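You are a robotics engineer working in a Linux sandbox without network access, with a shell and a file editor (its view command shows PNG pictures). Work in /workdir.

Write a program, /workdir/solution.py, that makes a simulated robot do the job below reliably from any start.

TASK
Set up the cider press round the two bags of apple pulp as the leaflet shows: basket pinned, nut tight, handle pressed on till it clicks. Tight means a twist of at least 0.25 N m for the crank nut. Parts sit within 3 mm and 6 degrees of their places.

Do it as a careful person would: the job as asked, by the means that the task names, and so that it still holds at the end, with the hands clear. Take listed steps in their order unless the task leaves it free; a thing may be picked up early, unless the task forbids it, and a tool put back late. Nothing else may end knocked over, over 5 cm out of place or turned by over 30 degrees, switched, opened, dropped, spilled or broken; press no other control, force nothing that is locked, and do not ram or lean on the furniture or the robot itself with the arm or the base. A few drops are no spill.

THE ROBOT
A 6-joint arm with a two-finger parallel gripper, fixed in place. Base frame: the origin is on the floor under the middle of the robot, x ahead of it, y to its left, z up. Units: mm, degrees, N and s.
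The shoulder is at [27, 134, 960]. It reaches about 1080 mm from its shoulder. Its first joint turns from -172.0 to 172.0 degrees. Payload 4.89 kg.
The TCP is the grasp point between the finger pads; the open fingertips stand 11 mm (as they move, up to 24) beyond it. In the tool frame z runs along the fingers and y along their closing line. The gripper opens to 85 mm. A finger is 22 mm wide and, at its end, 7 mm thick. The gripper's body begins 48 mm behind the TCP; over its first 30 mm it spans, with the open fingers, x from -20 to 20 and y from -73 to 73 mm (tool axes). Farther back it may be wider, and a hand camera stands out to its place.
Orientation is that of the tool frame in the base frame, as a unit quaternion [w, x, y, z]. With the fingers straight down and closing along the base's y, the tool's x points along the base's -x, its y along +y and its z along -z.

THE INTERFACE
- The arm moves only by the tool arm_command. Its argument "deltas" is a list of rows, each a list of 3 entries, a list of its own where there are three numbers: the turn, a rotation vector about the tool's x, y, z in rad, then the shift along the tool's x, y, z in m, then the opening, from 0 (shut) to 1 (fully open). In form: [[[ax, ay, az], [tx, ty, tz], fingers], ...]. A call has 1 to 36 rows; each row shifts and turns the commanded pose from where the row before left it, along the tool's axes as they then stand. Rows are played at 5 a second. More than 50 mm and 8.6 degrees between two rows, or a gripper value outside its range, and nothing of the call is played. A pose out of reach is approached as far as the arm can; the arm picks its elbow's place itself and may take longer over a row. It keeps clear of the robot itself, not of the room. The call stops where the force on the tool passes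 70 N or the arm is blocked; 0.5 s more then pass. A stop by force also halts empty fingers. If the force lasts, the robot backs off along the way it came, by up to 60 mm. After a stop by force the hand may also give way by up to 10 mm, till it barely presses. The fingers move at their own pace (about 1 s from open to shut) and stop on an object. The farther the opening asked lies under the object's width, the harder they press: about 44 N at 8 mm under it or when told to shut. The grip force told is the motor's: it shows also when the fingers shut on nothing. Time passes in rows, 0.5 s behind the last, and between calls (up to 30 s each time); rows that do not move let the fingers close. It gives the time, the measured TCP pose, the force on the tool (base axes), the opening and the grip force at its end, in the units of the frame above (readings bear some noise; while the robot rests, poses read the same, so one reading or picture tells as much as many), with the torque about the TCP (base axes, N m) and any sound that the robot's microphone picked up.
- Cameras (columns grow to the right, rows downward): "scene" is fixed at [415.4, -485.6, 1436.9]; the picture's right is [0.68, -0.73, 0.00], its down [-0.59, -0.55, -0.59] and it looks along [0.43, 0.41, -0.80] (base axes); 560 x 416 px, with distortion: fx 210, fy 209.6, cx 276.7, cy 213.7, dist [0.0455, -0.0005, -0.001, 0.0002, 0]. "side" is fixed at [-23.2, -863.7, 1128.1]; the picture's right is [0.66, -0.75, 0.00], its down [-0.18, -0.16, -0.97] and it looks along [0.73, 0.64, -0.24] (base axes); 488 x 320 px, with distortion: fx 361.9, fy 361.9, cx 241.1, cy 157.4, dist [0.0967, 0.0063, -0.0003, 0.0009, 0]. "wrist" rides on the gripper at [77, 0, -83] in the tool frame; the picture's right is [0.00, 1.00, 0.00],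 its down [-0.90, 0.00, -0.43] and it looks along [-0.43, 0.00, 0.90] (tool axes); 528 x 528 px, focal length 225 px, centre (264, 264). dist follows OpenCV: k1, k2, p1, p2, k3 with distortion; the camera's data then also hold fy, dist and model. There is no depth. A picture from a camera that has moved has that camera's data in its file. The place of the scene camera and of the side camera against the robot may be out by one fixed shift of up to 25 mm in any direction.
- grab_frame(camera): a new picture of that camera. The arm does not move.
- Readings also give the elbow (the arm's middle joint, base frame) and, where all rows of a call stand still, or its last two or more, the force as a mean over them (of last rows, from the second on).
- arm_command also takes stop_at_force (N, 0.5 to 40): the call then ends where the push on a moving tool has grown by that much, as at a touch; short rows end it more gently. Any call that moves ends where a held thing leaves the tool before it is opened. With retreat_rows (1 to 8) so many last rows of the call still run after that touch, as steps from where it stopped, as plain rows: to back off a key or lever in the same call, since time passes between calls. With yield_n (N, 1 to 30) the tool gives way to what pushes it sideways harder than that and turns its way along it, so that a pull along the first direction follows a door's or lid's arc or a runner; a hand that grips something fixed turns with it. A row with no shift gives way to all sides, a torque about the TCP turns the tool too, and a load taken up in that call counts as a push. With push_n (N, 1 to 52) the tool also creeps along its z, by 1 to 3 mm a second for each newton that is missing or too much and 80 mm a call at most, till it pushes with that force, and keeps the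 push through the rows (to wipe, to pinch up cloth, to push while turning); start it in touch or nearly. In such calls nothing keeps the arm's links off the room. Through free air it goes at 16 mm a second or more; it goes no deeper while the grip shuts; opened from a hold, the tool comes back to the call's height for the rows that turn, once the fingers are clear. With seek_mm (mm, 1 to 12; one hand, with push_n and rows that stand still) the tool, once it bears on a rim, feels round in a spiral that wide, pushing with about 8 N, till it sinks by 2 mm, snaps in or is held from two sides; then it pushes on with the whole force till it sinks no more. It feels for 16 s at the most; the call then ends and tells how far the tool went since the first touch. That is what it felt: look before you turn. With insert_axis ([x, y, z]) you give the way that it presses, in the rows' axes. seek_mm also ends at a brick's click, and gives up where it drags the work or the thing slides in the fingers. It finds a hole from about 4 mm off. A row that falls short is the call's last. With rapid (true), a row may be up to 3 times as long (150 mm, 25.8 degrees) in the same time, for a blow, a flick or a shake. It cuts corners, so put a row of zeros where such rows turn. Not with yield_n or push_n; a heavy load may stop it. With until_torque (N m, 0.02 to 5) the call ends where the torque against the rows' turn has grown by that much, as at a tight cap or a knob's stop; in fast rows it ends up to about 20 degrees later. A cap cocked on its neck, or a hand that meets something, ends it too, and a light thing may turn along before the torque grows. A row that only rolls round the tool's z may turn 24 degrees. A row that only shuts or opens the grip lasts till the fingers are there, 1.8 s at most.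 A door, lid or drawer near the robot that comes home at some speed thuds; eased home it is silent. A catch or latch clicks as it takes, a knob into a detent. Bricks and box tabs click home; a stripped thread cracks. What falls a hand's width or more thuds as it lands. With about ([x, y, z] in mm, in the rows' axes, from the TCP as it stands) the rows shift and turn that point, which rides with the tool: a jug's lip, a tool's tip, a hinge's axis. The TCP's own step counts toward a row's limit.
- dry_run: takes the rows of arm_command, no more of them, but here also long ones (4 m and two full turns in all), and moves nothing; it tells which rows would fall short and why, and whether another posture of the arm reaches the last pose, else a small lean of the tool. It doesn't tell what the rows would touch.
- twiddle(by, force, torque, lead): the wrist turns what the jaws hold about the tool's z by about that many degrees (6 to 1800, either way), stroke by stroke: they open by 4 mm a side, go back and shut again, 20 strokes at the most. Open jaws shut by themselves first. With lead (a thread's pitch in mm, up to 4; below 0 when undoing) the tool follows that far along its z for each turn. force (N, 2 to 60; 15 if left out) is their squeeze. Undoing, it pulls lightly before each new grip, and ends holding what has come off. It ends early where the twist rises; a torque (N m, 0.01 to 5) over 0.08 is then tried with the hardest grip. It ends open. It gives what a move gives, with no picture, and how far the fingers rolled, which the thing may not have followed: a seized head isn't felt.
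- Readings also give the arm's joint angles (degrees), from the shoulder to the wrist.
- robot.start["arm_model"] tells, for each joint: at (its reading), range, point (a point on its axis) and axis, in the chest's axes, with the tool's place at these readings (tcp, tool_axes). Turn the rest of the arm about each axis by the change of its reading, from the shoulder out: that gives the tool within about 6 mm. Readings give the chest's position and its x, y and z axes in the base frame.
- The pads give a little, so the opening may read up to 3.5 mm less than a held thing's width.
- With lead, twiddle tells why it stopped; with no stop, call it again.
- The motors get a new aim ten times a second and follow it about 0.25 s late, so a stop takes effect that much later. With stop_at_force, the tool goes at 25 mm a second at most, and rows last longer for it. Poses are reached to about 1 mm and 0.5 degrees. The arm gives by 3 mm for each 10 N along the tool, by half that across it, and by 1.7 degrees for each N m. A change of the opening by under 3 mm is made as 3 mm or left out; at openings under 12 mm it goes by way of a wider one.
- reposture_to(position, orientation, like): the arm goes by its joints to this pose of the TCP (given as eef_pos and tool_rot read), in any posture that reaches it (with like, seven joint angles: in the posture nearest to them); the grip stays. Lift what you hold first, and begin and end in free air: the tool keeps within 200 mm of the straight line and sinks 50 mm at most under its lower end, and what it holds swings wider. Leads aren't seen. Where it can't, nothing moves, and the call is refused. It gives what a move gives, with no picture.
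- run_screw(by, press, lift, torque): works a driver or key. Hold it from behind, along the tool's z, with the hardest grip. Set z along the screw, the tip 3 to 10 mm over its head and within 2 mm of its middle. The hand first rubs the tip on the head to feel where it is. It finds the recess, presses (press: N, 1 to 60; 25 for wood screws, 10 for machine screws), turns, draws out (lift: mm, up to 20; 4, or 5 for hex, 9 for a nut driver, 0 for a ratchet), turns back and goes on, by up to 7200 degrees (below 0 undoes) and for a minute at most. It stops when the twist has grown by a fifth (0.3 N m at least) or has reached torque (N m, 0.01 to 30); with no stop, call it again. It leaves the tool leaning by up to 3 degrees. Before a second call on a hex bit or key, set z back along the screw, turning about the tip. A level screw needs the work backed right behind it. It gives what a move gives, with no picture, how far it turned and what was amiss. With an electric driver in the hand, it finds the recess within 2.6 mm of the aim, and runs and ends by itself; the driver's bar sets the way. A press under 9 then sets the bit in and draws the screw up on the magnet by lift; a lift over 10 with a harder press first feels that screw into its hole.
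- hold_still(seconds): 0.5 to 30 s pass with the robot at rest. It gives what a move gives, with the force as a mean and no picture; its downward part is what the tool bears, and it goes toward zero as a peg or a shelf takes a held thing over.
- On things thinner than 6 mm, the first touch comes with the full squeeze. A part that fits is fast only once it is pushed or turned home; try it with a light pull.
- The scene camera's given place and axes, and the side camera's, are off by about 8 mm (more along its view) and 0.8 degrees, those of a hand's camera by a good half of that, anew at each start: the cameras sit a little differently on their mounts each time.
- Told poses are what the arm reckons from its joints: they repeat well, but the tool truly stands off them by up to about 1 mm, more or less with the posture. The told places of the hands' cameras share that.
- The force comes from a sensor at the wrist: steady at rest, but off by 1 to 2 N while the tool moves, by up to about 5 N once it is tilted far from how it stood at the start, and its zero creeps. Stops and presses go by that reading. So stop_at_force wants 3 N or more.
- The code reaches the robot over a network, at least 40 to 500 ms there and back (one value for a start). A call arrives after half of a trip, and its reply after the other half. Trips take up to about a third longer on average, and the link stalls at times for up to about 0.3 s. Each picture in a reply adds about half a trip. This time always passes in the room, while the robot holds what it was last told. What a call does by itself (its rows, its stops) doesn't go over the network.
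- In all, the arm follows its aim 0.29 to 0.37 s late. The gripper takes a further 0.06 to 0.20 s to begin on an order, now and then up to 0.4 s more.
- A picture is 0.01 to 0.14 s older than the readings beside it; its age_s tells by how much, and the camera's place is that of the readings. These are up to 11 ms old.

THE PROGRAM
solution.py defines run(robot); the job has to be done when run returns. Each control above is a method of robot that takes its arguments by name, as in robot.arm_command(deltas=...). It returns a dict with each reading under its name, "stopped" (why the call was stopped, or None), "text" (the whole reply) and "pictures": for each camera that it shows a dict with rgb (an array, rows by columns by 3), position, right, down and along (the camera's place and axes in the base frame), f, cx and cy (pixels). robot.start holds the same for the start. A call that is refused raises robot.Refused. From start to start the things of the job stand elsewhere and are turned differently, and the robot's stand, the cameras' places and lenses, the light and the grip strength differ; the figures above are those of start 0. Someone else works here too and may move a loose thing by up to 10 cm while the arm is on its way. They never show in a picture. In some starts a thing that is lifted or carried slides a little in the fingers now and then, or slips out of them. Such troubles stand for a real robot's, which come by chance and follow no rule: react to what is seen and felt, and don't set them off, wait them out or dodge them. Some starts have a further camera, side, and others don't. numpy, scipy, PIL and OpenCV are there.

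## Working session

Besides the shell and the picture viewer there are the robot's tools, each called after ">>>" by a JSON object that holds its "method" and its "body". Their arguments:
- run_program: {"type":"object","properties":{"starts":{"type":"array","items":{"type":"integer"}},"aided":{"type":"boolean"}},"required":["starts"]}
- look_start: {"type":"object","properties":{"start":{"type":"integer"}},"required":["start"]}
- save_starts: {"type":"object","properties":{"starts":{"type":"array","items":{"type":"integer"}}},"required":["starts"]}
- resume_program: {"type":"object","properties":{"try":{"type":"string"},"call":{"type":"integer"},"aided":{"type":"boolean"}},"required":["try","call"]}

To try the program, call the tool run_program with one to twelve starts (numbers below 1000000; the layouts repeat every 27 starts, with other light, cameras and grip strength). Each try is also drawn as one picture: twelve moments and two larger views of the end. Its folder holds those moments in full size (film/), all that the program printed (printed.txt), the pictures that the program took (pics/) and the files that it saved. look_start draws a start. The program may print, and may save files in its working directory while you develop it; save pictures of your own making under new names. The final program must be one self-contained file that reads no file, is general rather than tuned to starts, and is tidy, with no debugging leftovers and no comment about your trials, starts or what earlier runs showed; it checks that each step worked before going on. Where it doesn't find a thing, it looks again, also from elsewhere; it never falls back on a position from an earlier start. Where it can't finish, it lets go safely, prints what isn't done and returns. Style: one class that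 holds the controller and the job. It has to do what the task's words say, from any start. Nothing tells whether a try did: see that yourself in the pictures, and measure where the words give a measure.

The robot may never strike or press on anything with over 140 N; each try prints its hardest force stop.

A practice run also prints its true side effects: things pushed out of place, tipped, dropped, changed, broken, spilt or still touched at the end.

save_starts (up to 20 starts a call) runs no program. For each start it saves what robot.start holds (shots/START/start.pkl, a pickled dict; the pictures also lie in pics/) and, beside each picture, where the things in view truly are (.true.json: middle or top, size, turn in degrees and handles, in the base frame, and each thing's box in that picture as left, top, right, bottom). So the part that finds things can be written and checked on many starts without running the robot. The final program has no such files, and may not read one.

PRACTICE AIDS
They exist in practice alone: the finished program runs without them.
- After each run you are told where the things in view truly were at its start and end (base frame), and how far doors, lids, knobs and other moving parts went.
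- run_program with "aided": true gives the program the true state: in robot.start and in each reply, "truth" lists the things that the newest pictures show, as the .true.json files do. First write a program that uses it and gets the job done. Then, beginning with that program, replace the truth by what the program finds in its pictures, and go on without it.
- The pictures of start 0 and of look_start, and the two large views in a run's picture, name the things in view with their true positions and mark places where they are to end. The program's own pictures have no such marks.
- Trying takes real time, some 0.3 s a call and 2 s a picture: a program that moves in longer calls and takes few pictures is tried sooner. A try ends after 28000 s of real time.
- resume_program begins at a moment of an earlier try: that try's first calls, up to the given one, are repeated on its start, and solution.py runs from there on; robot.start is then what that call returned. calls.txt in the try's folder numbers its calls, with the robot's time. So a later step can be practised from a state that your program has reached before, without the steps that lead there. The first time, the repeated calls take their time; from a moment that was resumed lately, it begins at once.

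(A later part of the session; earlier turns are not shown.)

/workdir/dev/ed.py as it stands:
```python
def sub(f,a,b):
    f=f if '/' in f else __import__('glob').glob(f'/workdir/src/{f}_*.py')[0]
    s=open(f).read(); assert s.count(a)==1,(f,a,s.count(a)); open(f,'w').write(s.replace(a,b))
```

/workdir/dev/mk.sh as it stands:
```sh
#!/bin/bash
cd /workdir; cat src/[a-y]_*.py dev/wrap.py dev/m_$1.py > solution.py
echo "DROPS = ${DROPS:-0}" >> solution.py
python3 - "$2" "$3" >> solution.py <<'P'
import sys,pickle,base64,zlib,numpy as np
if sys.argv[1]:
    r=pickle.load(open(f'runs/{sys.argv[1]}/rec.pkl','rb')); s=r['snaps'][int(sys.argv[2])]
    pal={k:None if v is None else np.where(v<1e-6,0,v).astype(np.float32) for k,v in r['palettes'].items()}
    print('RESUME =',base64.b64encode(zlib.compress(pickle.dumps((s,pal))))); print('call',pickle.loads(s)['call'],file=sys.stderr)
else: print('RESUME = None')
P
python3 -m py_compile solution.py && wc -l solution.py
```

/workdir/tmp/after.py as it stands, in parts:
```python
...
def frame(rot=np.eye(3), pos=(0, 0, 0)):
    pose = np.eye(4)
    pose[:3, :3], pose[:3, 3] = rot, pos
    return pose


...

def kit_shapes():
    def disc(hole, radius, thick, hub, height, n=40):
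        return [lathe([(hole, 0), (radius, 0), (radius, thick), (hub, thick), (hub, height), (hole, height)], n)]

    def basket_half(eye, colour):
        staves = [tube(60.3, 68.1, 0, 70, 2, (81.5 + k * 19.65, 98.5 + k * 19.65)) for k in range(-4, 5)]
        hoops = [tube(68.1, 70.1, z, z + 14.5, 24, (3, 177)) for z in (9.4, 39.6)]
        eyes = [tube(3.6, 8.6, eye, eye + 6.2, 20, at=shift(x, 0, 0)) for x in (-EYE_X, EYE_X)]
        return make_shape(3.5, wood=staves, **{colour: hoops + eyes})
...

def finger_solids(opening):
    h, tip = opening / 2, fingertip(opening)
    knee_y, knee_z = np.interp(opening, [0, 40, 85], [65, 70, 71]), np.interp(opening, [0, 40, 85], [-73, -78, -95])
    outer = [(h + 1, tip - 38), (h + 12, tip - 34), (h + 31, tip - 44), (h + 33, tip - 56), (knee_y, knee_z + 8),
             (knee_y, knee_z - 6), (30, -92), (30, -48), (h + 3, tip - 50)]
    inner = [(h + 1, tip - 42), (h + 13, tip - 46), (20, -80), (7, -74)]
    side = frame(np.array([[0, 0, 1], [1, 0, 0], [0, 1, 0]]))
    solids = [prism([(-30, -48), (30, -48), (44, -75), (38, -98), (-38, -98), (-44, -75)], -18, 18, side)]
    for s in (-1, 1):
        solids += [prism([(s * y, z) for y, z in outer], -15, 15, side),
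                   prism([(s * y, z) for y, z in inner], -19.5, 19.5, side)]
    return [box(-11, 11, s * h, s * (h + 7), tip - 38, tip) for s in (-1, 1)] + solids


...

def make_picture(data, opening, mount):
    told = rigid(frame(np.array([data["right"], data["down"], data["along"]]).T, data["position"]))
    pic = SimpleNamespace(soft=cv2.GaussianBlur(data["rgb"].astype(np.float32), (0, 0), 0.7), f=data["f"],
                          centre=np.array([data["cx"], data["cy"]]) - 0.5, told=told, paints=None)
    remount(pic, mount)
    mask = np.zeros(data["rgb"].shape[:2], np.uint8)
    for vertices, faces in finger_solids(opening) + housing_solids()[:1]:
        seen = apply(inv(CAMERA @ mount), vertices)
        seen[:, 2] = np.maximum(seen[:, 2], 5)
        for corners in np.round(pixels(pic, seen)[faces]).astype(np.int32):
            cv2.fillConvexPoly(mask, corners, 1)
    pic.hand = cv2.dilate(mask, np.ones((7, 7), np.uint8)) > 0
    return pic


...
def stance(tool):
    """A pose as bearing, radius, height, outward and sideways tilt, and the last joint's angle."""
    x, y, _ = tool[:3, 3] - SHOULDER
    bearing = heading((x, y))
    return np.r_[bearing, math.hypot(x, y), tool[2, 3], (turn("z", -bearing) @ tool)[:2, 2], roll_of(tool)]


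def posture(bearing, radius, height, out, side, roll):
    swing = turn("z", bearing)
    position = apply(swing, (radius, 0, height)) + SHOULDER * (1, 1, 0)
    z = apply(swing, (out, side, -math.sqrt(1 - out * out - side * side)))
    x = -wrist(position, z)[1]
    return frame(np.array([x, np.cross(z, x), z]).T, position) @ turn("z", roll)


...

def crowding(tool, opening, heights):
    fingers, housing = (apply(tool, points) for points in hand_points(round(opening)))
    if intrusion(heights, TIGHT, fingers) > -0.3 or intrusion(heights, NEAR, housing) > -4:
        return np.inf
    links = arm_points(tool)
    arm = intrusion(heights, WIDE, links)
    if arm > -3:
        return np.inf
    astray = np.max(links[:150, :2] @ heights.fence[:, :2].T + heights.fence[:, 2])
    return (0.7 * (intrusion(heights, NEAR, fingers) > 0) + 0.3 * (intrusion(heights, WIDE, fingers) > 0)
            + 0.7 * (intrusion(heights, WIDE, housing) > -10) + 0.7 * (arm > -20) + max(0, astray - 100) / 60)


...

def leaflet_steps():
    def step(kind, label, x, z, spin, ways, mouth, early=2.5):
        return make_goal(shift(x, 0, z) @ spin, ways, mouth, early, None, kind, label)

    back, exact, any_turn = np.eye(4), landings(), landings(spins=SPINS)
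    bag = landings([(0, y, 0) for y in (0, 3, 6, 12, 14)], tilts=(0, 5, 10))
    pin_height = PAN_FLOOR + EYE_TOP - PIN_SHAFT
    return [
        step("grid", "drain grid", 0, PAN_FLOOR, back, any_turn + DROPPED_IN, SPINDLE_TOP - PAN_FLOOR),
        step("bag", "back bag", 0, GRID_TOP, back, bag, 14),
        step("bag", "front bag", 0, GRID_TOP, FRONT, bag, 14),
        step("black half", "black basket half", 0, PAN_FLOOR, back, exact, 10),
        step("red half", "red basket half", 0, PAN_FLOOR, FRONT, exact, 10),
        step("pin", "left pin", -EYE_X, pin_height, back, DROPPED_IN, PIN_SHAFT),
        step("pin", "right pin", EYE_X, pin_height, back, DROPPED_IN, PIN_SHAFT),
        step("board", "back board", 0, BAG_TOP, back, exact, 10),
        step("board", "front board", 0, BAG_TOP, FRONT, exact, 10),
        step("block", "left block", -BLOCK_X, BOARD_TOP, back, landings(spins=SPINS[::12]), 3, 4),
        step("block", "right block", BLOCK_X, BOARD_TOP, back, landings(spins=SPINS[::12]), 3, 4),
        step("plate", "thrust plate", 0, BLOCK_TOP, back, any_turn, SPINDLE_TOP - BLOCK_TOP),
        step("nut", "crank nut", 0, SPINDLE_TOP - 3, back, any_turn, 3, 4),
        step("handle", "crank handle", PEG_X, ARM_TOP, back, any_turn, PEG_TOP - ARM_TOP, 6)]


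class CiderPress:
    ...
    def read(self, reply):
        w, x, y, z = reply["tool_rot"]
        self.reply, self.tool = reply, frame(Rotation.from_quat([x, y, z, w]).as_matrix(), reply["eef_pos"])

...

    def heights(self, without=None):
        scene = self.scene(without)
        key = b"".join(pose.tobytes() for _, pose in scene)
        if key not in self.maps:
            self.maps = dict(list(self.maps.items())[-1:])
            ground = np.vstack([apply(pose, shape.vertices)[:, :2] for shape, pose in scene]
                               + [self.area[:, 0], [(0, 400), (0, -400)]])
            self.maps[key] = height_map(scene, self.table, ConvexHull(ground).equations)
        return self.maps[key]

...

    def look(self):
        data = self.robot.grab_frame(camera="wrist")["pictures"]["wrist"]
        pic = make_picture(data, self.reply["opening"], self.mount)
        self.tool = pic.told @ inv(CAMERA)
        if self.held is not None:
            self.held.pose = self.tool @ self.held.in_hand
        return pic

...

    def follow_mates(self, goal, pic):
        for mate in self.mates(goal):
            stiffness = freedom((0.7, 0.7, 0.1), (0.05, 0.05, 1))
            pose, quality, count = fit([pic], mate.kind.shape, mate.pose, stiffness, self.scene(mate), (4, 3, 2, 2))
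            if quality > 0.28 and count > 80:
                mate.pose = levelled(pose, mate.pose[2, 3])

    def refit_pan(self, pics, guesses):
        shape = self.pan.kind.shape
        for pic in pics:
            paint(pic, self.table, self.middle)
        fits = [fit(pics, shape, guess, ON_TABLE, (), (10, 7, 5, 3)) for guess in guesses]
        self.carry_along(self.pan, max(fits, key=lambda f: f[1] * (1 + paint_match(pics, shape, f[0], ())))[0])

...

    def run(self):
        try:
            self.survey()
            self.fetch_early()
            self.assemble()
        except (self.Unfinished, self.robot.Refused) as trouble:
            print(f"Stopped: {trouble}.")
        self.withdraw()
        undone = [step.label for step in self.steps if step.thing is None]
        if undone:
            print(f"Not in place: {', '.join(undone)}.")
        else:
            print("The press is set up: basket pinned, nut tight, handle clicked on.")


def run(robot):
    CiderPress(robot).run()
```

```bash
cd /workdir && python3 - <<'EOF'
exec(open('dev/ed.py').read())
def doc(f, head, text):
    ind = " " * (len(head) - len(head.lstrip()) + 4)
    sub(f, head + "\n", head + "\n" + ind + '"""' + text + '"""\n')
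doc('b', 'def kit_shapes():', "The models of the pan, the leaflet and the parts.")
doc('b', 'def finger_solids(opening):', "The pads, links and palm in the tool's frame.")
doc('c', 'def make_picture(data, opening, mount):', "A smoothed wrist picture with its camera's pose and a mask of the hand.")
doc('e', 'def posture(bearing, radius, height, out, side, roll):', "The pose of a stance.")
doc('e', 'def crowding(tool, opening, heights):', "What it costs that the hand and the arm come near things; infinite where they would touch.")
doc('f', 'def leaflet_steps():', "The leaflet's steps in their order, with places in the pan's frame (the handle's in the nut's).")
doc('f', '    def heights(self, without=None):', "The height map of all that is known, but for one thing.")
doc('f', '    def look(self):', "Takes a wrist picture.")
doc('g', '    def follow_mates(self, goal, pic):', "Refits the parts that the held one has to fit into.")
doc('g', '    def refit_pan(self, pics, guesses):', "Fits the pan from each of the guesses and keeps the best.")
doc('g', '    def run(self):', "Does the job, or as much of it as can be done, and says how it stands.")
EOF
python3 dev/final.py tmp/after.py && dev/mk.sh job
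```

```text
unused globals set()
longest lines [120, 120, 120, 120, 120, 119, 119, 119, 119, 119, 119, 119] lines 1983 over120 0
2102 solution.py
```

>>> {"method": "run_program", "body": {"starts": [107,108,109,110,111,112,113], "aided": false}}

```text
start 107: the program ran to its end; ended at 829 s after 443 calls; force stops 0; side effects: none; picture: runs/024_start107/film.png
truly, at the start (base frame, mm): press pan middle [787.0, -50.0, 820.0], turned -90.0 degrees; drain grid middle [849.0, -232.0, 746.0], turned -4.0 degrees; apple pulp bag middle [867.0, 114.0, 761.0], turned 170.0 degrees; apple pulp bag middle [812.0, -507.0, 761.0], turned -4.0 degrees; black basket half middle [825.0, 341.0, 770.0], turned 44.0 degrees; red basket half middle [613.0, 43.0, 770.0], turned -85.0 degrees; basket pin middle [723.0, 204.0, 743.0], turned 44.0 degrees; basket pin middle [622.0, 383.0, 743.0], turned -133.0 degrees; pressing board middle [630.0, -226.0, 750.0], turned -70.0 degrees; pressing board middle [728.0, -245.0, 750.0], turned 93.0 degrees; press block middle [993.0, -308.0, 747.0], turned -52.0 degrees; press block middle [653.0, -360.0, 747.0], turned 39.0 degrees; thrust plate middle [625.0, 218.0, 745.0], turned 169.0 degrees; crank nut middle [707.0, -494.0, 750.0], turned -79.0 degrees; crank handle middle [576.0, -448.0, 746.0], turned -114.0 degrees
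truly, at the end (base frame, mm): press pan middle [787.0, -50.0, 820.0], turned -90.0 degrees; drain grid middle [801.0, -50.0, 782.0], turned 26.0 degrees; apple pulp bag middle [829.0, -50.0, 805.0], turned -90.0 degrees; apple pulp bag middle [771.0, -50.0, 805.0], turned 90.0 degrees; black basket half middle [831.0, -49.0, 806.0], turned -90.0 degrees; red basket half middle [769.0, -50.0, 806.0], turned 90.0 degrees; basket pin middle [800.0, 32.0, 823.0], turned 1.0 degrees; basket pin middle [800.0, -132.0, 823.0], turned -180.0 degrees; pressing board middle [830.0, -50.0, 846.0], turned -90.0 degrees; pressing board middle [769.0, -50.0, 846.0], turned 90.0 degrees; press block middle [799.0, -79.0, 857.0], turned -90.0 degrees; press block middle [799.0, -22.0, 857.0], turned 90.0 degrees; thrust plate middle [800.0, -50.0, 879.0], turned 152.0 degrees; crank nut middle [804.0, -45.0, 904.0], turned 53.0 degrees; crank handle middle [828.0, -12.0, 927.0], turned -81.0 degrees
table 734.7 []
Looking again for: red half.
The crank nut is tightened to 0.49 N m.
The press is set up: basket pinned, nut tight, handle clicked on.
real 1068 cpu 75 calls 444 pics 113

start 108: the program ran to its end; ended at 865 s after 446 calls; force stops 0; side effects: none; picture: runs/024_start108/film.png
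truly, at the start (base frame, mm): press pan middle [787.0, -200.0, 820.0], turned -90.0 degrees; drain grid middle [859.0, -389.0, 746.0], turned -81.0 degrees; apple pulp bag middle [789.0, -32.0, 761.0], turned -83.0 degrees; apple pulp bag middle [630.0, -417.0, 761.0], turned 109.0 degrees; black basket half middle [941.0, 35.0, 770.0], turned -86.0 degrees; red basket half middle [663.0, 24.0, 770.0], turned 113.0 degrees; basket pin middle [699.0, 224.0, 743.0], turned 65.0 degrees; basket pin middle [638.0, -122.0, 743.0], turned 89.0 degrees; pressing board middle [612.0, -233.0, 750.0], turned 107.0 degrees; pressing board middle [733.0, -386.0, 750.0], turned 73.0 degrees; press block middle [844.0, -682.0, 747.0], turned 65.0 degrees; press block middle [709.0, -611.0, 747.0], turned -10.0 degrees; thrust plate middle [887.0, 264.0, 745.0], turned 100.0 degrees; crank nut middle [762.0, -508.0, 750.0], turned -180.0 degrees; crank handle middle [965.0, -284.0, 746.0], turned 57.0 degrees
truly, at the end (base frame, mm): press pan middle [787.0, -200.0, 820.0], turned -90.0 degrees; drain grid middle [800.0, -201.0, 782.0], turned -22.0 degrees; apple pulp bag middle [830.0, -200.0, 805.0], turned -90.0 degrees; apple pulp bag middle [770.0, -199.0, 805.0], turned 91.0 degrees; black basket half middle [831.0, -199.0, 806.0], turned -90.0 degrees; red basket half middle [769.0, -200.0, 806.0], turned 90.0 degrees; basket pin middle [800.0, -117.0, 823.0], turned 15.0 degrees; basket pin middle [800.0, -281.0, 823.0], turned 154.0 degrees; pressing board middle [830.0, -200.0, 846.0], turned -90.0 degrees; pressing board middle [770.0, -200.0, 846.0], turned 90.0 degrees; press block middle [799.0, -228.0, 857.0], turned 90.0 degrees; press block middle [800.0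, -172.0, 857.0], turned 90.0 degrees; thrust plate middle [801.0, -200.0, 879.0], turned 54.0 degrees; crank nut middle [798.0, -206.0, 904.0], turned -108.0 degrees; crank handle middle [786.0, -245.0, 927.0], turned 142.0 degrees
table 734.5 []
The crank nut is tightened to 0.45 N m.
The press is set up: basket pinned, nut tight, handle clicked on.
real 1113 cpu 91 calls 447 pics 113

start 109: the program ran to its end; ended at 832 s after 478 calls; force stops 0; side effects: none; picture: runs/024_start109/film.png
truly, at the start (base frame, mm): press pan middle [605.0, 460.0, 820.0], turned -44.0 degrees; drain grid middle [821.0, 376.0, 746.0], turned 58.0 degrees; apple pulp bag middle [442.0, 548.0, 761.0], turned 30.0 degrees; apple pulp bag middle [792.0, 94.0, 761.0], turned -169.0 degrees; black basket half middle [516.0, 730.0, 770.0], turned 125.0 degrees; red basket half middle [223.0, 577.0, 770.0], turned 88.0 degrees; basket pin middle [325.0, 497.0, 743.0], turned 115.0 degrees; basket pin middle [387.0, 358.0, 743.0], turned 96.0 degrees; pressing board middle [614.0, 215.0, 750.0], turned -50.0 degrees; pressing board middle [682.0, 291.0, 750.0], turned 131.0 degrees; press block middle [724.0, 170.0, 747.0], turned -29.0 degrees; press block middle [521.0, 291.0, 747.0], turned -96.0 degrees; thrust plate middle [375.0, 842.0, 745.0], turned -17.0 degrees; crank nut middle [920.0, 457.0, 750.0], turned 146.0 degrees; crank handle middle [570.0, 155.0, 746.0], turned -156.0 degrees
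truly, at the end (base frame, mm): press pan middle [605.0, 459.0, 820.0], turned -44.0 degrees; drain grid middle [615.0, 468.0, 782.0], turned 118.0 degrees; apple pulp bag middle [635.0, 488.0, 805.0], turned -45.0 degrees; apple pulp bag middle [593.0, 446.0, 805.0], turned 136.0 degrees; black basket half middle [635.0, 491.0, 806.0], turned -44.0 degrees; red basket half middle [592.0, 446.0, 806.0], turned 136.0 degrees; basket pin middle [555.0, 525.0, 823.0], turned 53.0 degrees; basket pin middle [673.0, 412.0, 823.0], turned -140.0 degrees; pressing board middle [633.0, 490.0, 846.0], turned -44.0 degrees; pressing board middle [593.0, 446.0, 846.0], turned 136.0 degrees; press block middle [634.0, 449.0, 857.0], turned -44.0 degrees; press block middle [593.0, 487.0, 857.0], turned -43.0 degrees; thrust plate middle [614.0, 469.0, 879.0], turned -44.0 degrees; crank nut middle [614.0, 462.0, 904.0], turned -86.0 degrees; crank handle middle [617.0, 422.0, 927.0], turned -160.0 degrees
table 734.7 []
The board has slipped out of the fingers.
Looking again for: board.
The crank nut is tightened to 0.50 N m.
The press is set up: basket pinned, nut tight, handle clicked on.
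real 1078 cpu 83 calls 479 pics 123

start 110: the program ran to its end; ended at 847 s after 456 calls; force stops 0; side effects: none; picture: runs/024_start110/film.png
truly, at the start (base frame, mm): press pan middle [451.0, -521.0, 820.0], turned -135.0 degrees; drain grid middle [425.0, -745.0, 746.0], turned 40.0 degrees; apple pulp bag middle [589.0, -365.0, 761.0], turned -147.0 degrees; apple pulp bag middle [29.0, -722.0, 761.0], turned -12.0 degrees; black basket half middle [656.0, -432.0, 770.0], turned -135.0 degrees; red basket half middle [492.0, -264.0, 770.0], turned 63.0 degrees; basket pin middle [752.0, -458.0, 743.0], turned 35.0 degrees; basket pin middle [634.0, -281.0, 743.0], turned 60.0 degrees; pressing board middle [187.0, -561.0, 750.0], turned -112.0 degrees; pressing board middle [266.0, -641.0, 750.0], turned 31.0 degrees; press block middle [133.0, -652.0, 747.0], turned -139.0 degrees; press block middle [174.0, -771.0, 747.0], turned 49.0 degrees; thrust plate middle [825.0, -354.0, 745.0], turned 34.0 degrees; crank nut middle [313.0, -867.0, 750.0], turned -125.0 degrees; crank handle middle [268.0, -753.0, 746.0], turned 81.0 degrees
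truly, at the end (base frame, mm): press pan middle [451.0, -521.0, 820.0], turned -135.0 degrees; drain grid middle [461.0, -531.0, 782.0], turned 115.0 degrees; apple pulp bag middle [480.0, -550.0, 805.0], turned -135.0 degrees; apple pulp bag middle [439.0, -510.0, 805.0], turned 45.0 degrees; black basket half middle [482.0, -551.0, 806.0], turned -135.0 degrees; red basket half middle [438.0, -508.0, 806.0], turned 45.0 degrees; basket pin middle [401.0, -588.0, 823.0], turned 108.0 degrees; basket pin middle [518.0, -472.0, 823.0], turned -32.0 degrees; pressing board middle [481.0, -552.0, 846.0], turned -135.0 degrees; pressing board middle [438.0, -509.0, 846.0], turned 45.0 degrees; press block middle [480.0, -510.0, 857.0], turned -135.0 degrees; press block middle [440.0, -549.0, 857.0], turned 45.0 degrees; thrust plate middle [460.0, -530.0, 879.0], turned 1.0 degrees; crank nut middle [466.0, -529.0, 904.0], turned 12.0 degrees; crank handle middle [506.0, -520.0, 927.0], turned 117.0 degrees
table 734.5 []
The crank nut is tightened to 0.52 N m.
The press is set up: basket pinned, nut tight, handle clicked on.
real 1066 cpu 85 calls 457 pics 114

start 111: the program ran to its end; ended at 844 s after 450 calls; force stops 0; side effects: none; picture: runs/024_start111/film.png
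truly, at the start (base frame, mm): press pan middle [749.0, -182.0, 820.0], turned -96.0 degrees; drain grid middle [849.0, -376.0, 746.0], turned -173.0 degrees; apple pulp bag middle [689.0, 1.0, 761.0], turned -90.0 degrees; apple pulp bag middle [742.0, -680.0, 761.0], turned 106.0 degrees; black basket half middle [852.0, 207.0, 770.0], turned 102.0 degrees; red basket half middle [528.0, -63.0, 770.0], turned 116.0 degrees; basket pin middle [817.0, 30.0, 743.0], turned 17.0 degrees; basket pin middle [691.0, 138.0, 743.0], turned 149.0 degrees; pressing board middle [520.0, -350.0, 750.0], turned 78.0 degrees; pressing board middle [692.0, -342.0, 750.0], turned 178.0 degrees; press block middle [601.0, -477.0, 747.0], turned 126.0 degrees; press block middle [896.0, -558.0, 747.0], turned 168.0 degrees; thrust plate middle [567.0, 270.0, 745.0], turned -163.0 degrees; crank nut middle [762.0, -489.0, 750.0], turned 178.0 degrees; crank handle middle [552.0, -253.0, 746.0], turned 27.0 degrees
truly, at the end (base frame, mm): press pan middle [749.0, -182.0, 820.0], turned -96.0 degrees; drain grid middle [761.0, -182.0, 782.0], turned -103.0 degrees; apple pulp bag middle [790.0, -186.0, 805.0], turned -97.0 degrees; apple pulp bag middle [732.0, -180.0, 805.0], turned 84.0 degrees; black basket half middle [793.0, -186.0, 806.0], turned -96.0 degrees; red basket half middle [731.0, -179.0, 806.0], turned 84.0 degrees; basket pin middle [753.0, -264.0, 823.0], turned 153.0 degrees; basket pin middle [771.0, -101.0, 823.0], turned 0.0 degrees; pressing board middle [731.0, -180.0, 846.0], turned 83.0 degrees; pressing board middle [791.0, -186.0, 846.0], turned -96.0 degrees; press block middle [764.0, -156.0, 857.0], turned 84.0 degrees; press block middle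 [758.0, -211.0, 857.0], turned -97.0 degrees; thrust plate middle [761.0, -184.0, 879.0], turned 163.0 degrees; crank nut middle [759.0, -190.0, 904.0], turned -108.0 degrees; crank handle middle [747.0, -228.0, 927.0], turned -93.0 degrees
table 734.8 []
Looking again for: red half.
The crank nut is tightened to 0.43 N m.
The press is set up: basket pinned, nut tight, handle clicked on.
real 1074 cpu 92 calls 451 pics 116

start 112: the program ran to its end; ended at 1014 s after 523 calls; force stops 0; side effects: none; picture: runs/024_start112/film.png
truly, at the start (base frame, mm): press pan middle [513.0, 582.0, 820.0], turned -46.0 degrees; drain grid middle [693.0, 517.0, 746.0], turned -48.0 degrees; apple pulp bag middle [375.0, 704.0, 761.0], turned -44.0 degrees; apple pulp bag middle [806.0, 260.0, 761.0], turned -28.0 degrees; black basket half middle [430.0, 796.0, 770.0], turned -41.0 degrees; red basket half middle [288.0, 648.0, 770.0], turned 133.0 degrees; basket pin middle [301.0, 843.0, 743.0], turned 154.0 degrees; basket pin middle [256.0, 794.0, 743.0], turned -32.0 degrees; pressing board middle [658.0, 248.0, 750.0], turned -35.0 degrees; pressing board middle [617.0, 408.0, 750.0], turned 126.0 degrees; press block middle [413.0, 441.0, 747.0], turned -83.0 degrees; press block middle [541.0, 351.0, 747.0], turned -147.0 degrees; thrust plate middle [156.0, 854.0, 745.0], turned -35.0 degrees; crank nut middle [891.0, 547.0, 750.0], turned 77.0 degrees; crank handle middle [640.0, 675.0, 746.0], turned -139.0 degrees
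truly, at the end (base frame, mm): press pan middle [513.0, 582.0, 820.0], turned -46.0 degrees; drain grid middle [523.0, 591.0, 782.0], turned -19.0 degrees; apple pulp bag middle [501.0, 570.0, 805.0], turned 135.0 degrees; apple pulp bag middle [543.0, 611.0, 805.0], turned -47.0 degrees; black basket half middle [544.0, 612.0, 806.0], turned -47.0 degrees; red basket half middle [500.0, 570.0, 806.0], turned 133.0 degrees; basket pin middle [579.0, 531.0, 823.0], turned -144.0 degrees; basket pin middle [465.0, 651.0, 823.0], turned 50.0 degrees; pressing board middle [543.0, 611.0, 846.0], turned -46.0 degrees; pressing board middle [500.0, 569.0, 846.0], turned 134.0 degrees; press block middle [502.0, 611.0, 857.0], turned -46.0 degrees; press block middle [541.0, 570.0, 857.0], turned -46.0 degrees; thrust plate middle [522.0, 590.0, 879.0], turned -69.0 degrees; crank nut middle [520.0, 597.0, 904.0], turned 112.0 degrees; crank handle middle [505.0, 635.0, 927.0], turned -121.0 degrees
table 734.6 []
The nut has slipped out of the fingers.
Looking again for: nut.
The nut has slipped out of the fingers.
Looking again for: nut.
The crank nut is tightened to 0.46 N m.
The press is set up: basket pinned, nut tight, handle clicked on.
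real 1245 cpu 103 calls 524 pics 136

start 113: the program ran to its end; ended at 865 s after 468 calls; force stops 0; side effects: none; picture: runs/024_start113/film.png
truly, at the start (base frame, mm): press pan middle [532.0, -657.0, 820.0], turned -141.0 degrees; drain grid middle [377.0, -855.0, 746.0], turned -85.0 degrees; apple pulp bag middle [606.0, -452.0, 761.0], turned -159.0 degrees; apple pulp bag middle [138.0, -912.0, 761.0], turned 134.0 degrees; black basket half middle [754.0, -527.0, 770.0], turned 44.0 degrees; red basket half middle [490.0, -391.0, 770.0], turned -133.0 degrees; basket pin middle [724.0, -289.0, 743.0], turned 142.0 degrees; basket pin middle [757.0, -191.0, 743.0], turned 76.0 degrees; pressing board middle [257.0, -633.0, 750.0], turned 166.0 degrees; pressing board middle [322.0, -720.0, 750.0], turned 45.0 degrees; press block middle [202.0, -765.0, 747.0], turned -161.0 degrees; press block middle [114.0, -782.0, 747.0], turned 32.0 degrees; thrust plate middle [770.0, -357.0, 745.0], turned 145.0 degrees; crank nut middle [250.0, -953.0, 750.0], turned -139.0 degrees; crank handle middle [352.0, -567.0, 746.0], turned 88.0 degrees
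truly, at the end (base frame, mm): press pan middle [532.0, -656.0, 820.0], turned -141.0 degrees; drain grid middle [540.0, -667.0, 782.0], turned -45.0 degrees; apple pulp bag middle [559.0, -688.0, 805.0], turned -141.0 degrees; apple pulp bag middle [522.0, -642.0, 805.0], turned 39.0 degrees; black basket half middle [560.0, -690.0, 806.0], turned -141.0 degrees; red basket half middle [521.0, -642.0, 806.0], turned 39.0 degrees; basket pin middle [604.0, -615.0, 823.0], turned -26.0 degrees; basket pin middle [477.0, -718.0, 823.0], turned 91.0 degrees; pressing board middle [559.0, -689.0, 846.0], turned -141.0 degrees; pressing board middle [521.0, -642.0, 846.0], turned 39.0 degrees; press block middle [562.0, -649.0, 857.0], turned -141.0 degrees; press block middle [519.0, -684.0, 857.0], turned 39.0 degrees; thrust plate middle [541.0, -666.0, 879.0], turned 110.0 degrees; crank nut middle [547.0, -667.0, 904.0], turned -6.0 degrees; crank handle middle [587.0, -672.0, 927.0], turned 116.0 degrees
table 734.2 []
The red half has slipped out of the fingers.
Looking again for: red half.
The crank nut is tightened to 0.46 N m.
The press is set up: basket pinned, nut tight, handle clicked on.
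real 1100 cpu 83 calls 469 pics 124
```

```bash
cd /workdir && cat >> dev/ends.txt <<'EOF'
107|787 -50 820 -90|801 -50 782 26|829 -50 805 -90|771 -50 805 90|831 -49 806 -90|769 -50 806 90|800 32 823 1|800 -132 823 -180|830 -50 846 -90|769 -50 846 90|799 -79 857 -90|799 -22 857 90|800 -50 879 152|804 -45 904 53|828 -12 927 -81
108|787 -200 820 -90|800 -201 782 -22|830 -200 805 -90|770 -199 805 91|831 -199 806 -90|769 -200 806 90|800 -117 823 15|800 -281 823 154|830 -200 846 -90|770 -200 846 90|799 -228 857 90|800 -172 857 90|801 -200 879 54|798 -206 904 -108|786 -245 927 142
109|605 459 820 -44|615 468 782 118|635 488 805 -45|593 446 805 136|635 491 806 -44|592 446 806 136|555 525 823 53|673 412 823 -140|633 490 846 -44|593 446 846 136|634 449 857 -44|593 487 857 -43|614 469 879 -44|614 462 904 -86|617 422 927 -160
110|451 -521 820 -135|461 -531 782 115|480 -550 805 -135|439 -510 805 45|482 -551 806 -135|438 -508 806 45|401 -588 823 108|518 -472 823 -32|481 -552 846 -135|438 -509 846 45|480 -510 857 -135|440 -549 857 45|460 -530 879 1|466 -529 904 12|506 -520 927 117
111|749 -182 820 -96|761 -182 782 -103|790 -186 805 -97|732 -180 805 84|793 -186 806 -96|731 -179 806 84|753 -264 823 153|771 -101 823 0|731 -180 846 83|791 -186 846 -96|764 -156 857 84|758 -211 857 -97|761 -184 879 163|759 -190 904 -108|747 -228 927 -93
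112|513 582 820 -46|523 591 782 -19|501 570 805 135|543 611 805 -47|544 612 806 -47|500 570 806 133|579 531 823 -144|465 651 823 50|543 611 846 -46|500 569 846 134|502 611 857 -46|541 570 857 -46|522 590 879 -69|520 597 904 112|505 635 927 -121
113|532 -656 820 -141|540 -667 782 -45|559 -688 805 -141|522 -642 805 39|560 -690 806 -141|521 -642 806 39|604 -615 823 -26|477 -718 823 91|559 -689 846 -141|521 -642 846 39|562 -649 857 -141|519 -684 857 39|541 -666 879 110|547 -667 904 -6|587 -672 927 116
EOF
tail -7 dev/ends.txt | python3 dev/judge.py; for d in runs/024_*; do echo "== $d"; grep -E "SLIPPED|MISSED|NOT HOME|AMISS|STUCK|TRAVEL|put back|BASE GONE|EARLY|draw in|push bag|no landing|found|snap$|heard" $d/log.txt | cut -c1-170; done
```

```text
107 worst block 1.3, grid 1.2, black 1.1 | angle 0 OK
108 worst handle 1.2, pin 1.2, plate 1.2 | angle 1 OK
109 worst board 1.7, handle 1.7, bag 1.5 | angle 1 OK
110 worst grid 1.3, handle 1.0, bag 1.0 | angle 0 OK
111 worst grid 1.5, red 1.1, pin 1.1 | angle 1 OK
112 worst board 1.2, board 1.1, block 1.0 | angle 1 OK
113 worst handle 1.3, bag 1.3, grid 1.1 | angle 0 OK
== runs/024_start107
101 197.2 push bag 0.12960453027587598
137 263.4 MISSED
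144 279.6 found [(0, array([-148.6, -159.8,   35. ]), array([-0.,  0.,  1.]))]
428 801.1     arm 14 {'stop_at_force': 20} 828.8 -11.0 970.0 F -1.3 -0.5 2.9 T 0.04 o 0.0 17.5 q7 34.3 row 13: the force on the tool chan heard: snap
== runs/024_start108
101 200.8 push bag 0.15464762741198979
431 836.0     arm 14 {'stop_at_force': 20} 785.9 -245.4 969.8 F -0.5 0.4 2.2 T 0.0 o 0.0 26.0 q7 1.4 row 13: the force on the tool chan heard: snap
== runs/024_start109
 97 178.4 push bag 0.13455266919717107
226 383.7 SLIPPED board [129.  -31.7 120.1]
232 390.3 found [(0, array([148.6, -69. ,  14.7]), array([0., 0., 1.]))]
462 805.4     arm 14 {'stop_at_force': 20} 615.9 419.8 970.4 F 0.1 0.6 1.2 T 0.03 o 0.0 27.6 q7 10.7 row 11: the force on the tool chan heard: snap
== runs/024_start110
101 197.7 push bag 0.14182416808898599
440 817.8     arm 14 {'stop_at_force': 20} 507.0 -521.6 969.7 F 0.0 -0.6 0.7 T -0.01 o 0.0 28.9 q7 -0.8 row 12: the force on the tool chan heard: snap
== runs/024_start111
 95 182.4 push bag 0.14021524510553895
130 244.9 MISSED
138 255.6 found [(0, array([-169.1, -198.9,   35. ]), array([0., 0., 1.]))]
435 816.9     arm 14 {'stop_at_force': 20} 747.7 -229.2 970.3 F -0.6 0.0 1.7 T -0.02 o 0.0 20.9 q7 30.8 row 13: the force on the tool chan heard: snap
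== runs/024_start112
 32  82.2 EARLY handle
120 246.9 push bag 0.11885062286599535
357 671.1 SLIPPED nut [-201.8 -119.1   15.3]
363 680.2 found [(0, array([-167. ,  -66.8,   15.8]), array([-0., -0.,  1.]))]
373 696.3 SLIPPED nut [-130.3  -51.6   74.3]
379 704.1 found [(0, array([-153.4,  -60. ,   15.8]), array([-0., -0.,  1.]))]
508 984.2     arm 14 {'stop_at_force': 20} 506.7 637.0 970.4 F 0.1 0.5 1.1 T 0.01 o 0.0 30.0 q7 -15.0 row 12: the force on the tool chan heard: snap
== runs/024_start113
 91 178.7 push bag 0.12787965175699464
131 253.1 SLIPPED red half [-132.4 -116.    62.2]
137 259.9 found [(0, array([-120. , -143.6,   35. ]), array([0., 0., 1.]))]
453 836.5     arm 14 {'stop_at_force': 20} 588.4 -671.4 969.7 F 0.0 0.1 2.2 T -0.03 o 0.0 17.6 q7 -0.9 row 14: the force on the tool chan heard: snap
```

View /workdir/runs/024_start112/film.png

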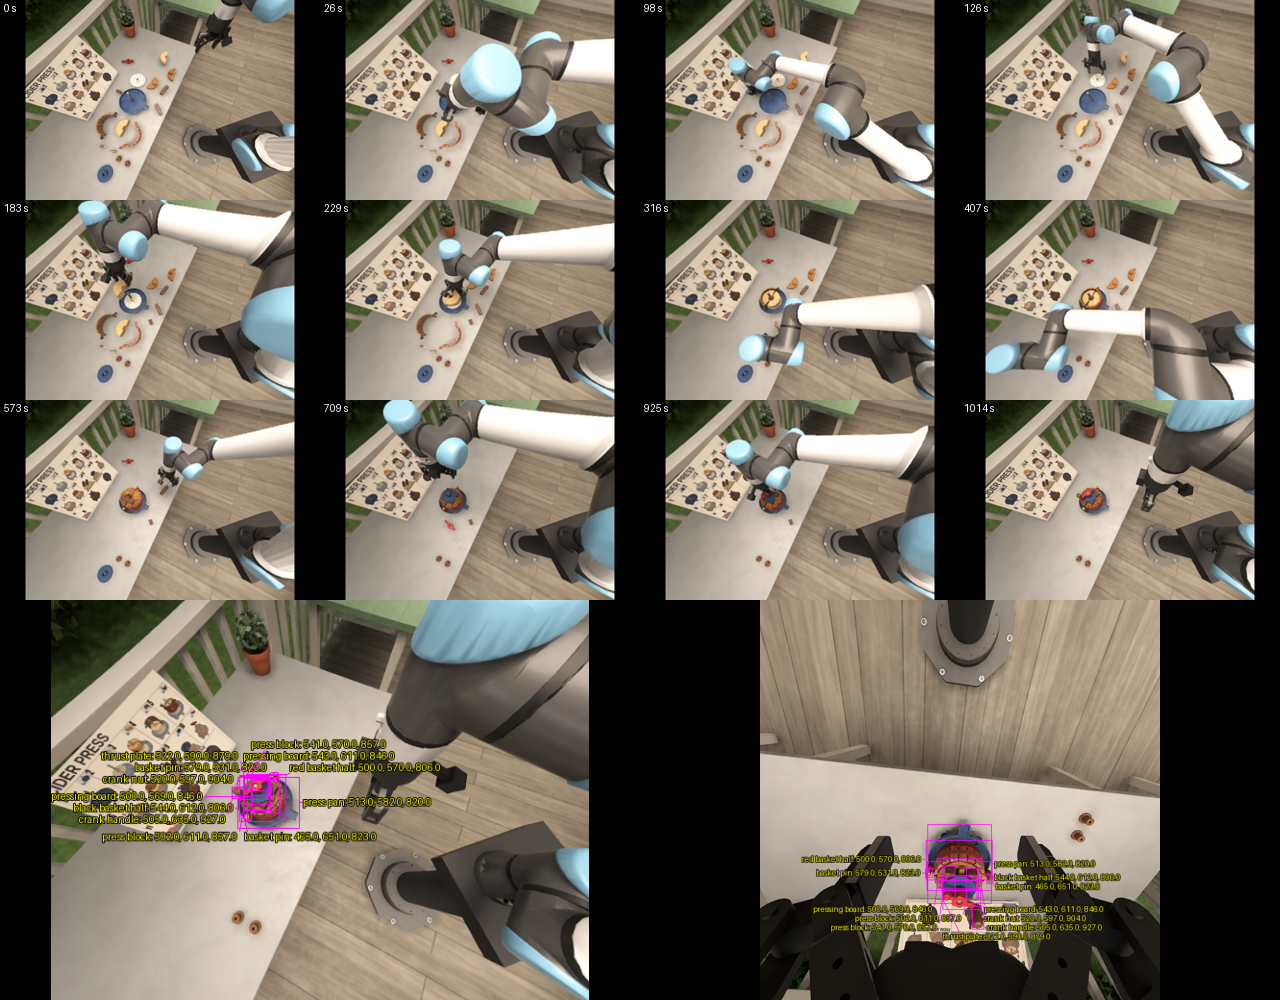

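```bash
cd /workdir && grep -B22 -A16 "MISSED" runs/024_start107/log.txt | cut -c1-160; echo ------; grep -B16 -A8 "MISSED" runs/024_start111/log.txt | cut -c1-160
```

```text
127 242.6     pic 42
127 242.6 pan 0.74 353 [-0.1 -0.1  0. ] 0.13
127 242.6 centre 0.70 390 [-0.6  0.6] [-0.4  0.3] -0.3 -0.1
127 242.6 centred 0 [-0.4  0.3  0. ] -0.1
128 243.9     arm 1  864.8 -49.0 856.6 F 0.6 -0.4 0.3 T 0.02 o 13.9 0.0 q7 76.8 
129 245.7     arm 5  864.8 -48.9 876.6 F 0.2 -0.2 -1.1 T 0.02 o 13.9 0.1 q7 76.8 
130 247.1     arm 3  864.7 -48.9 901.7 F -0.1 -0.4 -0.4 T 0.02 o 13.9 0.0 q7 76.8 
131 249.1     arm 1  864.7 -49.0 901.8 F 0.0 -0.3 -0.4 T 0.02 o 85.2 0.1 q7 76.8 
132 249.1     pic 43
132 249.1 pan 0.72 440 [-0.   0.1  0. ] -0.12
132 249.1 refit 0.69 0.68 562 562 0.7 0.7
132 249.1 misfit black basket half 0.69 0.60 562 [-0.3  0.4 -0.2] 0.1962213519840077
132 249.1 snap 4
132 249.1 ===== red basket half cost 1.1 lean 0 w 7.8 [ 0.  64.2 86.2] False
133 258.0     arm 32  646.5 46.8 876.7 F 0.0 -0.9 -0.1 T 0.03 o 85.2 0.0 q7 -104.1 
134 258.0     pic 44
134 258.0 confirm red half 0.79 0.51 720 0.3
134 258.0 confirm plate 0.78 0.71 289 0.3
134 258.0 confirm pin 0.63 0.56 68 1.4
135 260.0     arm 1  646.5 46.9 876.7 F -0.1 -0.8 0.3 T 0.04 o 22.0 0.0 q7 -104.1 
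136 261.4     arm 3  646.0 46.6 851.3 F 0.1 0.0 0.0 T 0.02 o 22.0 0.0 q7 -104.1 
137 263.4     arm 8 {'stop_at_force': 6} 645.8 46.7 829.1 F -0.2 -0.6 1.0 T 0.03 o 22.0 0.1 q7 -104.0 row 7: the force on the tool chang
137 263.4 MISSED
138 265.0     arm 4  646.3 45.9 876.0 F 0.0 -0.3 -0.5 T 0.02 o 22.0 0.1 q7 -104.4 
138 265.0 snap 5
138 265.0 ===== red basket half cost 1.2 lean 0 w 7.8 [ 0.  64.2 86.2] False
139 273.5     arm 31  646.8 45.9 875.9 F -0.2 -0.4 -0.5 T 0.03 o 84.9 0.1 q7 75.6 
140 273.5     pic 45
140 273.5 confirm red half 0.07 0.00 704 1.9
140 273.5 confirm plate 0.74 0.44 166 0.2
140 273.5 confirm pin 0.71 0.62 132 0.3
140 273.5 relocate ['red half']
141 277.7     arm 16  493.3 -20.5 1024.6 F 0.6 0.0 -0.5 T 0.02 o 84.9 0.1 q7 -18.3 
142 277.7     pic 46
143 279.6     arm 5  553.6 99.3 1024.1 F -0.3 -1.1 -0.3 T 0.02 o 84.9 0.1 q7 -15.8 
144 279.6     pic 47
144 279.6 found [(0, array([-148.6, -159.8,   35. ]), array([-0.,  0.,  1.]))]
144 279.6 snap 6
144 279.6 ===== red basket half cost 1.2 lean 0 w 7.8 [-0.  64.2 86.2] False
------
124 234.2 refit 0.65 0.65 561 560 0.3 0.3
124 234.2 misfit black basket half 0.65 0.54 561 [-0.   0.4 -0. ] 0.15504119299261687
124 234.2 snap 4
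124 234.2 ===== red basket half cost 0.9 lean 0 w 7.8 [-0.  64.2 86.2] False
125 239.2     arm 12  498.1 -78.5 875.2 F 0.3 -0.7 0.3 T 0.02 o 84.6 0.0 q7 35.9 
126 239.2     pic 42
126 239.2 confirm red half 0.77 0.50 717 0.4
126 239.2 confirm stand 0.67 0.58 44 0.3
126 239.2 confirm stand 0.00 0.00 0 0.0
126 239.2 confirm handle 0.90 0.68 94 1.3
126 239.2 confirm pin 0.00 0.00 0 0.0
127 241.2     arm 1  498.2 -78.5 875.3 F 0.1 -0.9 0.6 T 0.02 o 21.4 0.1 q7 35.9 
128 242.6     arm 3  498.5 -78.5 850.3 F -0.4 -0.4 -0.4 T 0.0 o 21.4 0.1 q7 35.9 
129 244.9     arm 8 {'stop_at_force': 6} 498.7 -78.7 820.4 F -0.8 -1.0 0.4 T 0.0 o 21.4 0.1 q7 35.9 
130 244.9     pic 43
130 244.9 at grasp 0.07 487 [-0.5  0.1 -0. ] 0.1 tool off [-0.9 -0.7  0.5]
130 244.9 MISSED
131 246.7     arm 4  498.4 -78.7 874.9 F 0.3 0.0 -0.7 T -0.02 o 21.4 0.1 q7 35.9 
132 247.9     arm 2  498.8 -77.9 876.7 F 0.2 0.4 -0.1 T -0.03 o 21.4 0.1 q7 36.6 
132 247.9 snap 5
132 247.9 ===== red basket half cost 0.9 lean 0 w 7.8 [-21.6  60.5  86.2] False
133 250.9     arm 4  511.6 -95.0 876.7 F -0.1 0.2 -0.2 T -0.03 o 85.0 0.1 q7 15.7 
134 250.9     pic 44
134 250.9 confirm red half 0.05 0.00 711 3.3
134 250.9 confirm stand 0.79 0.00 14 0.8
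```

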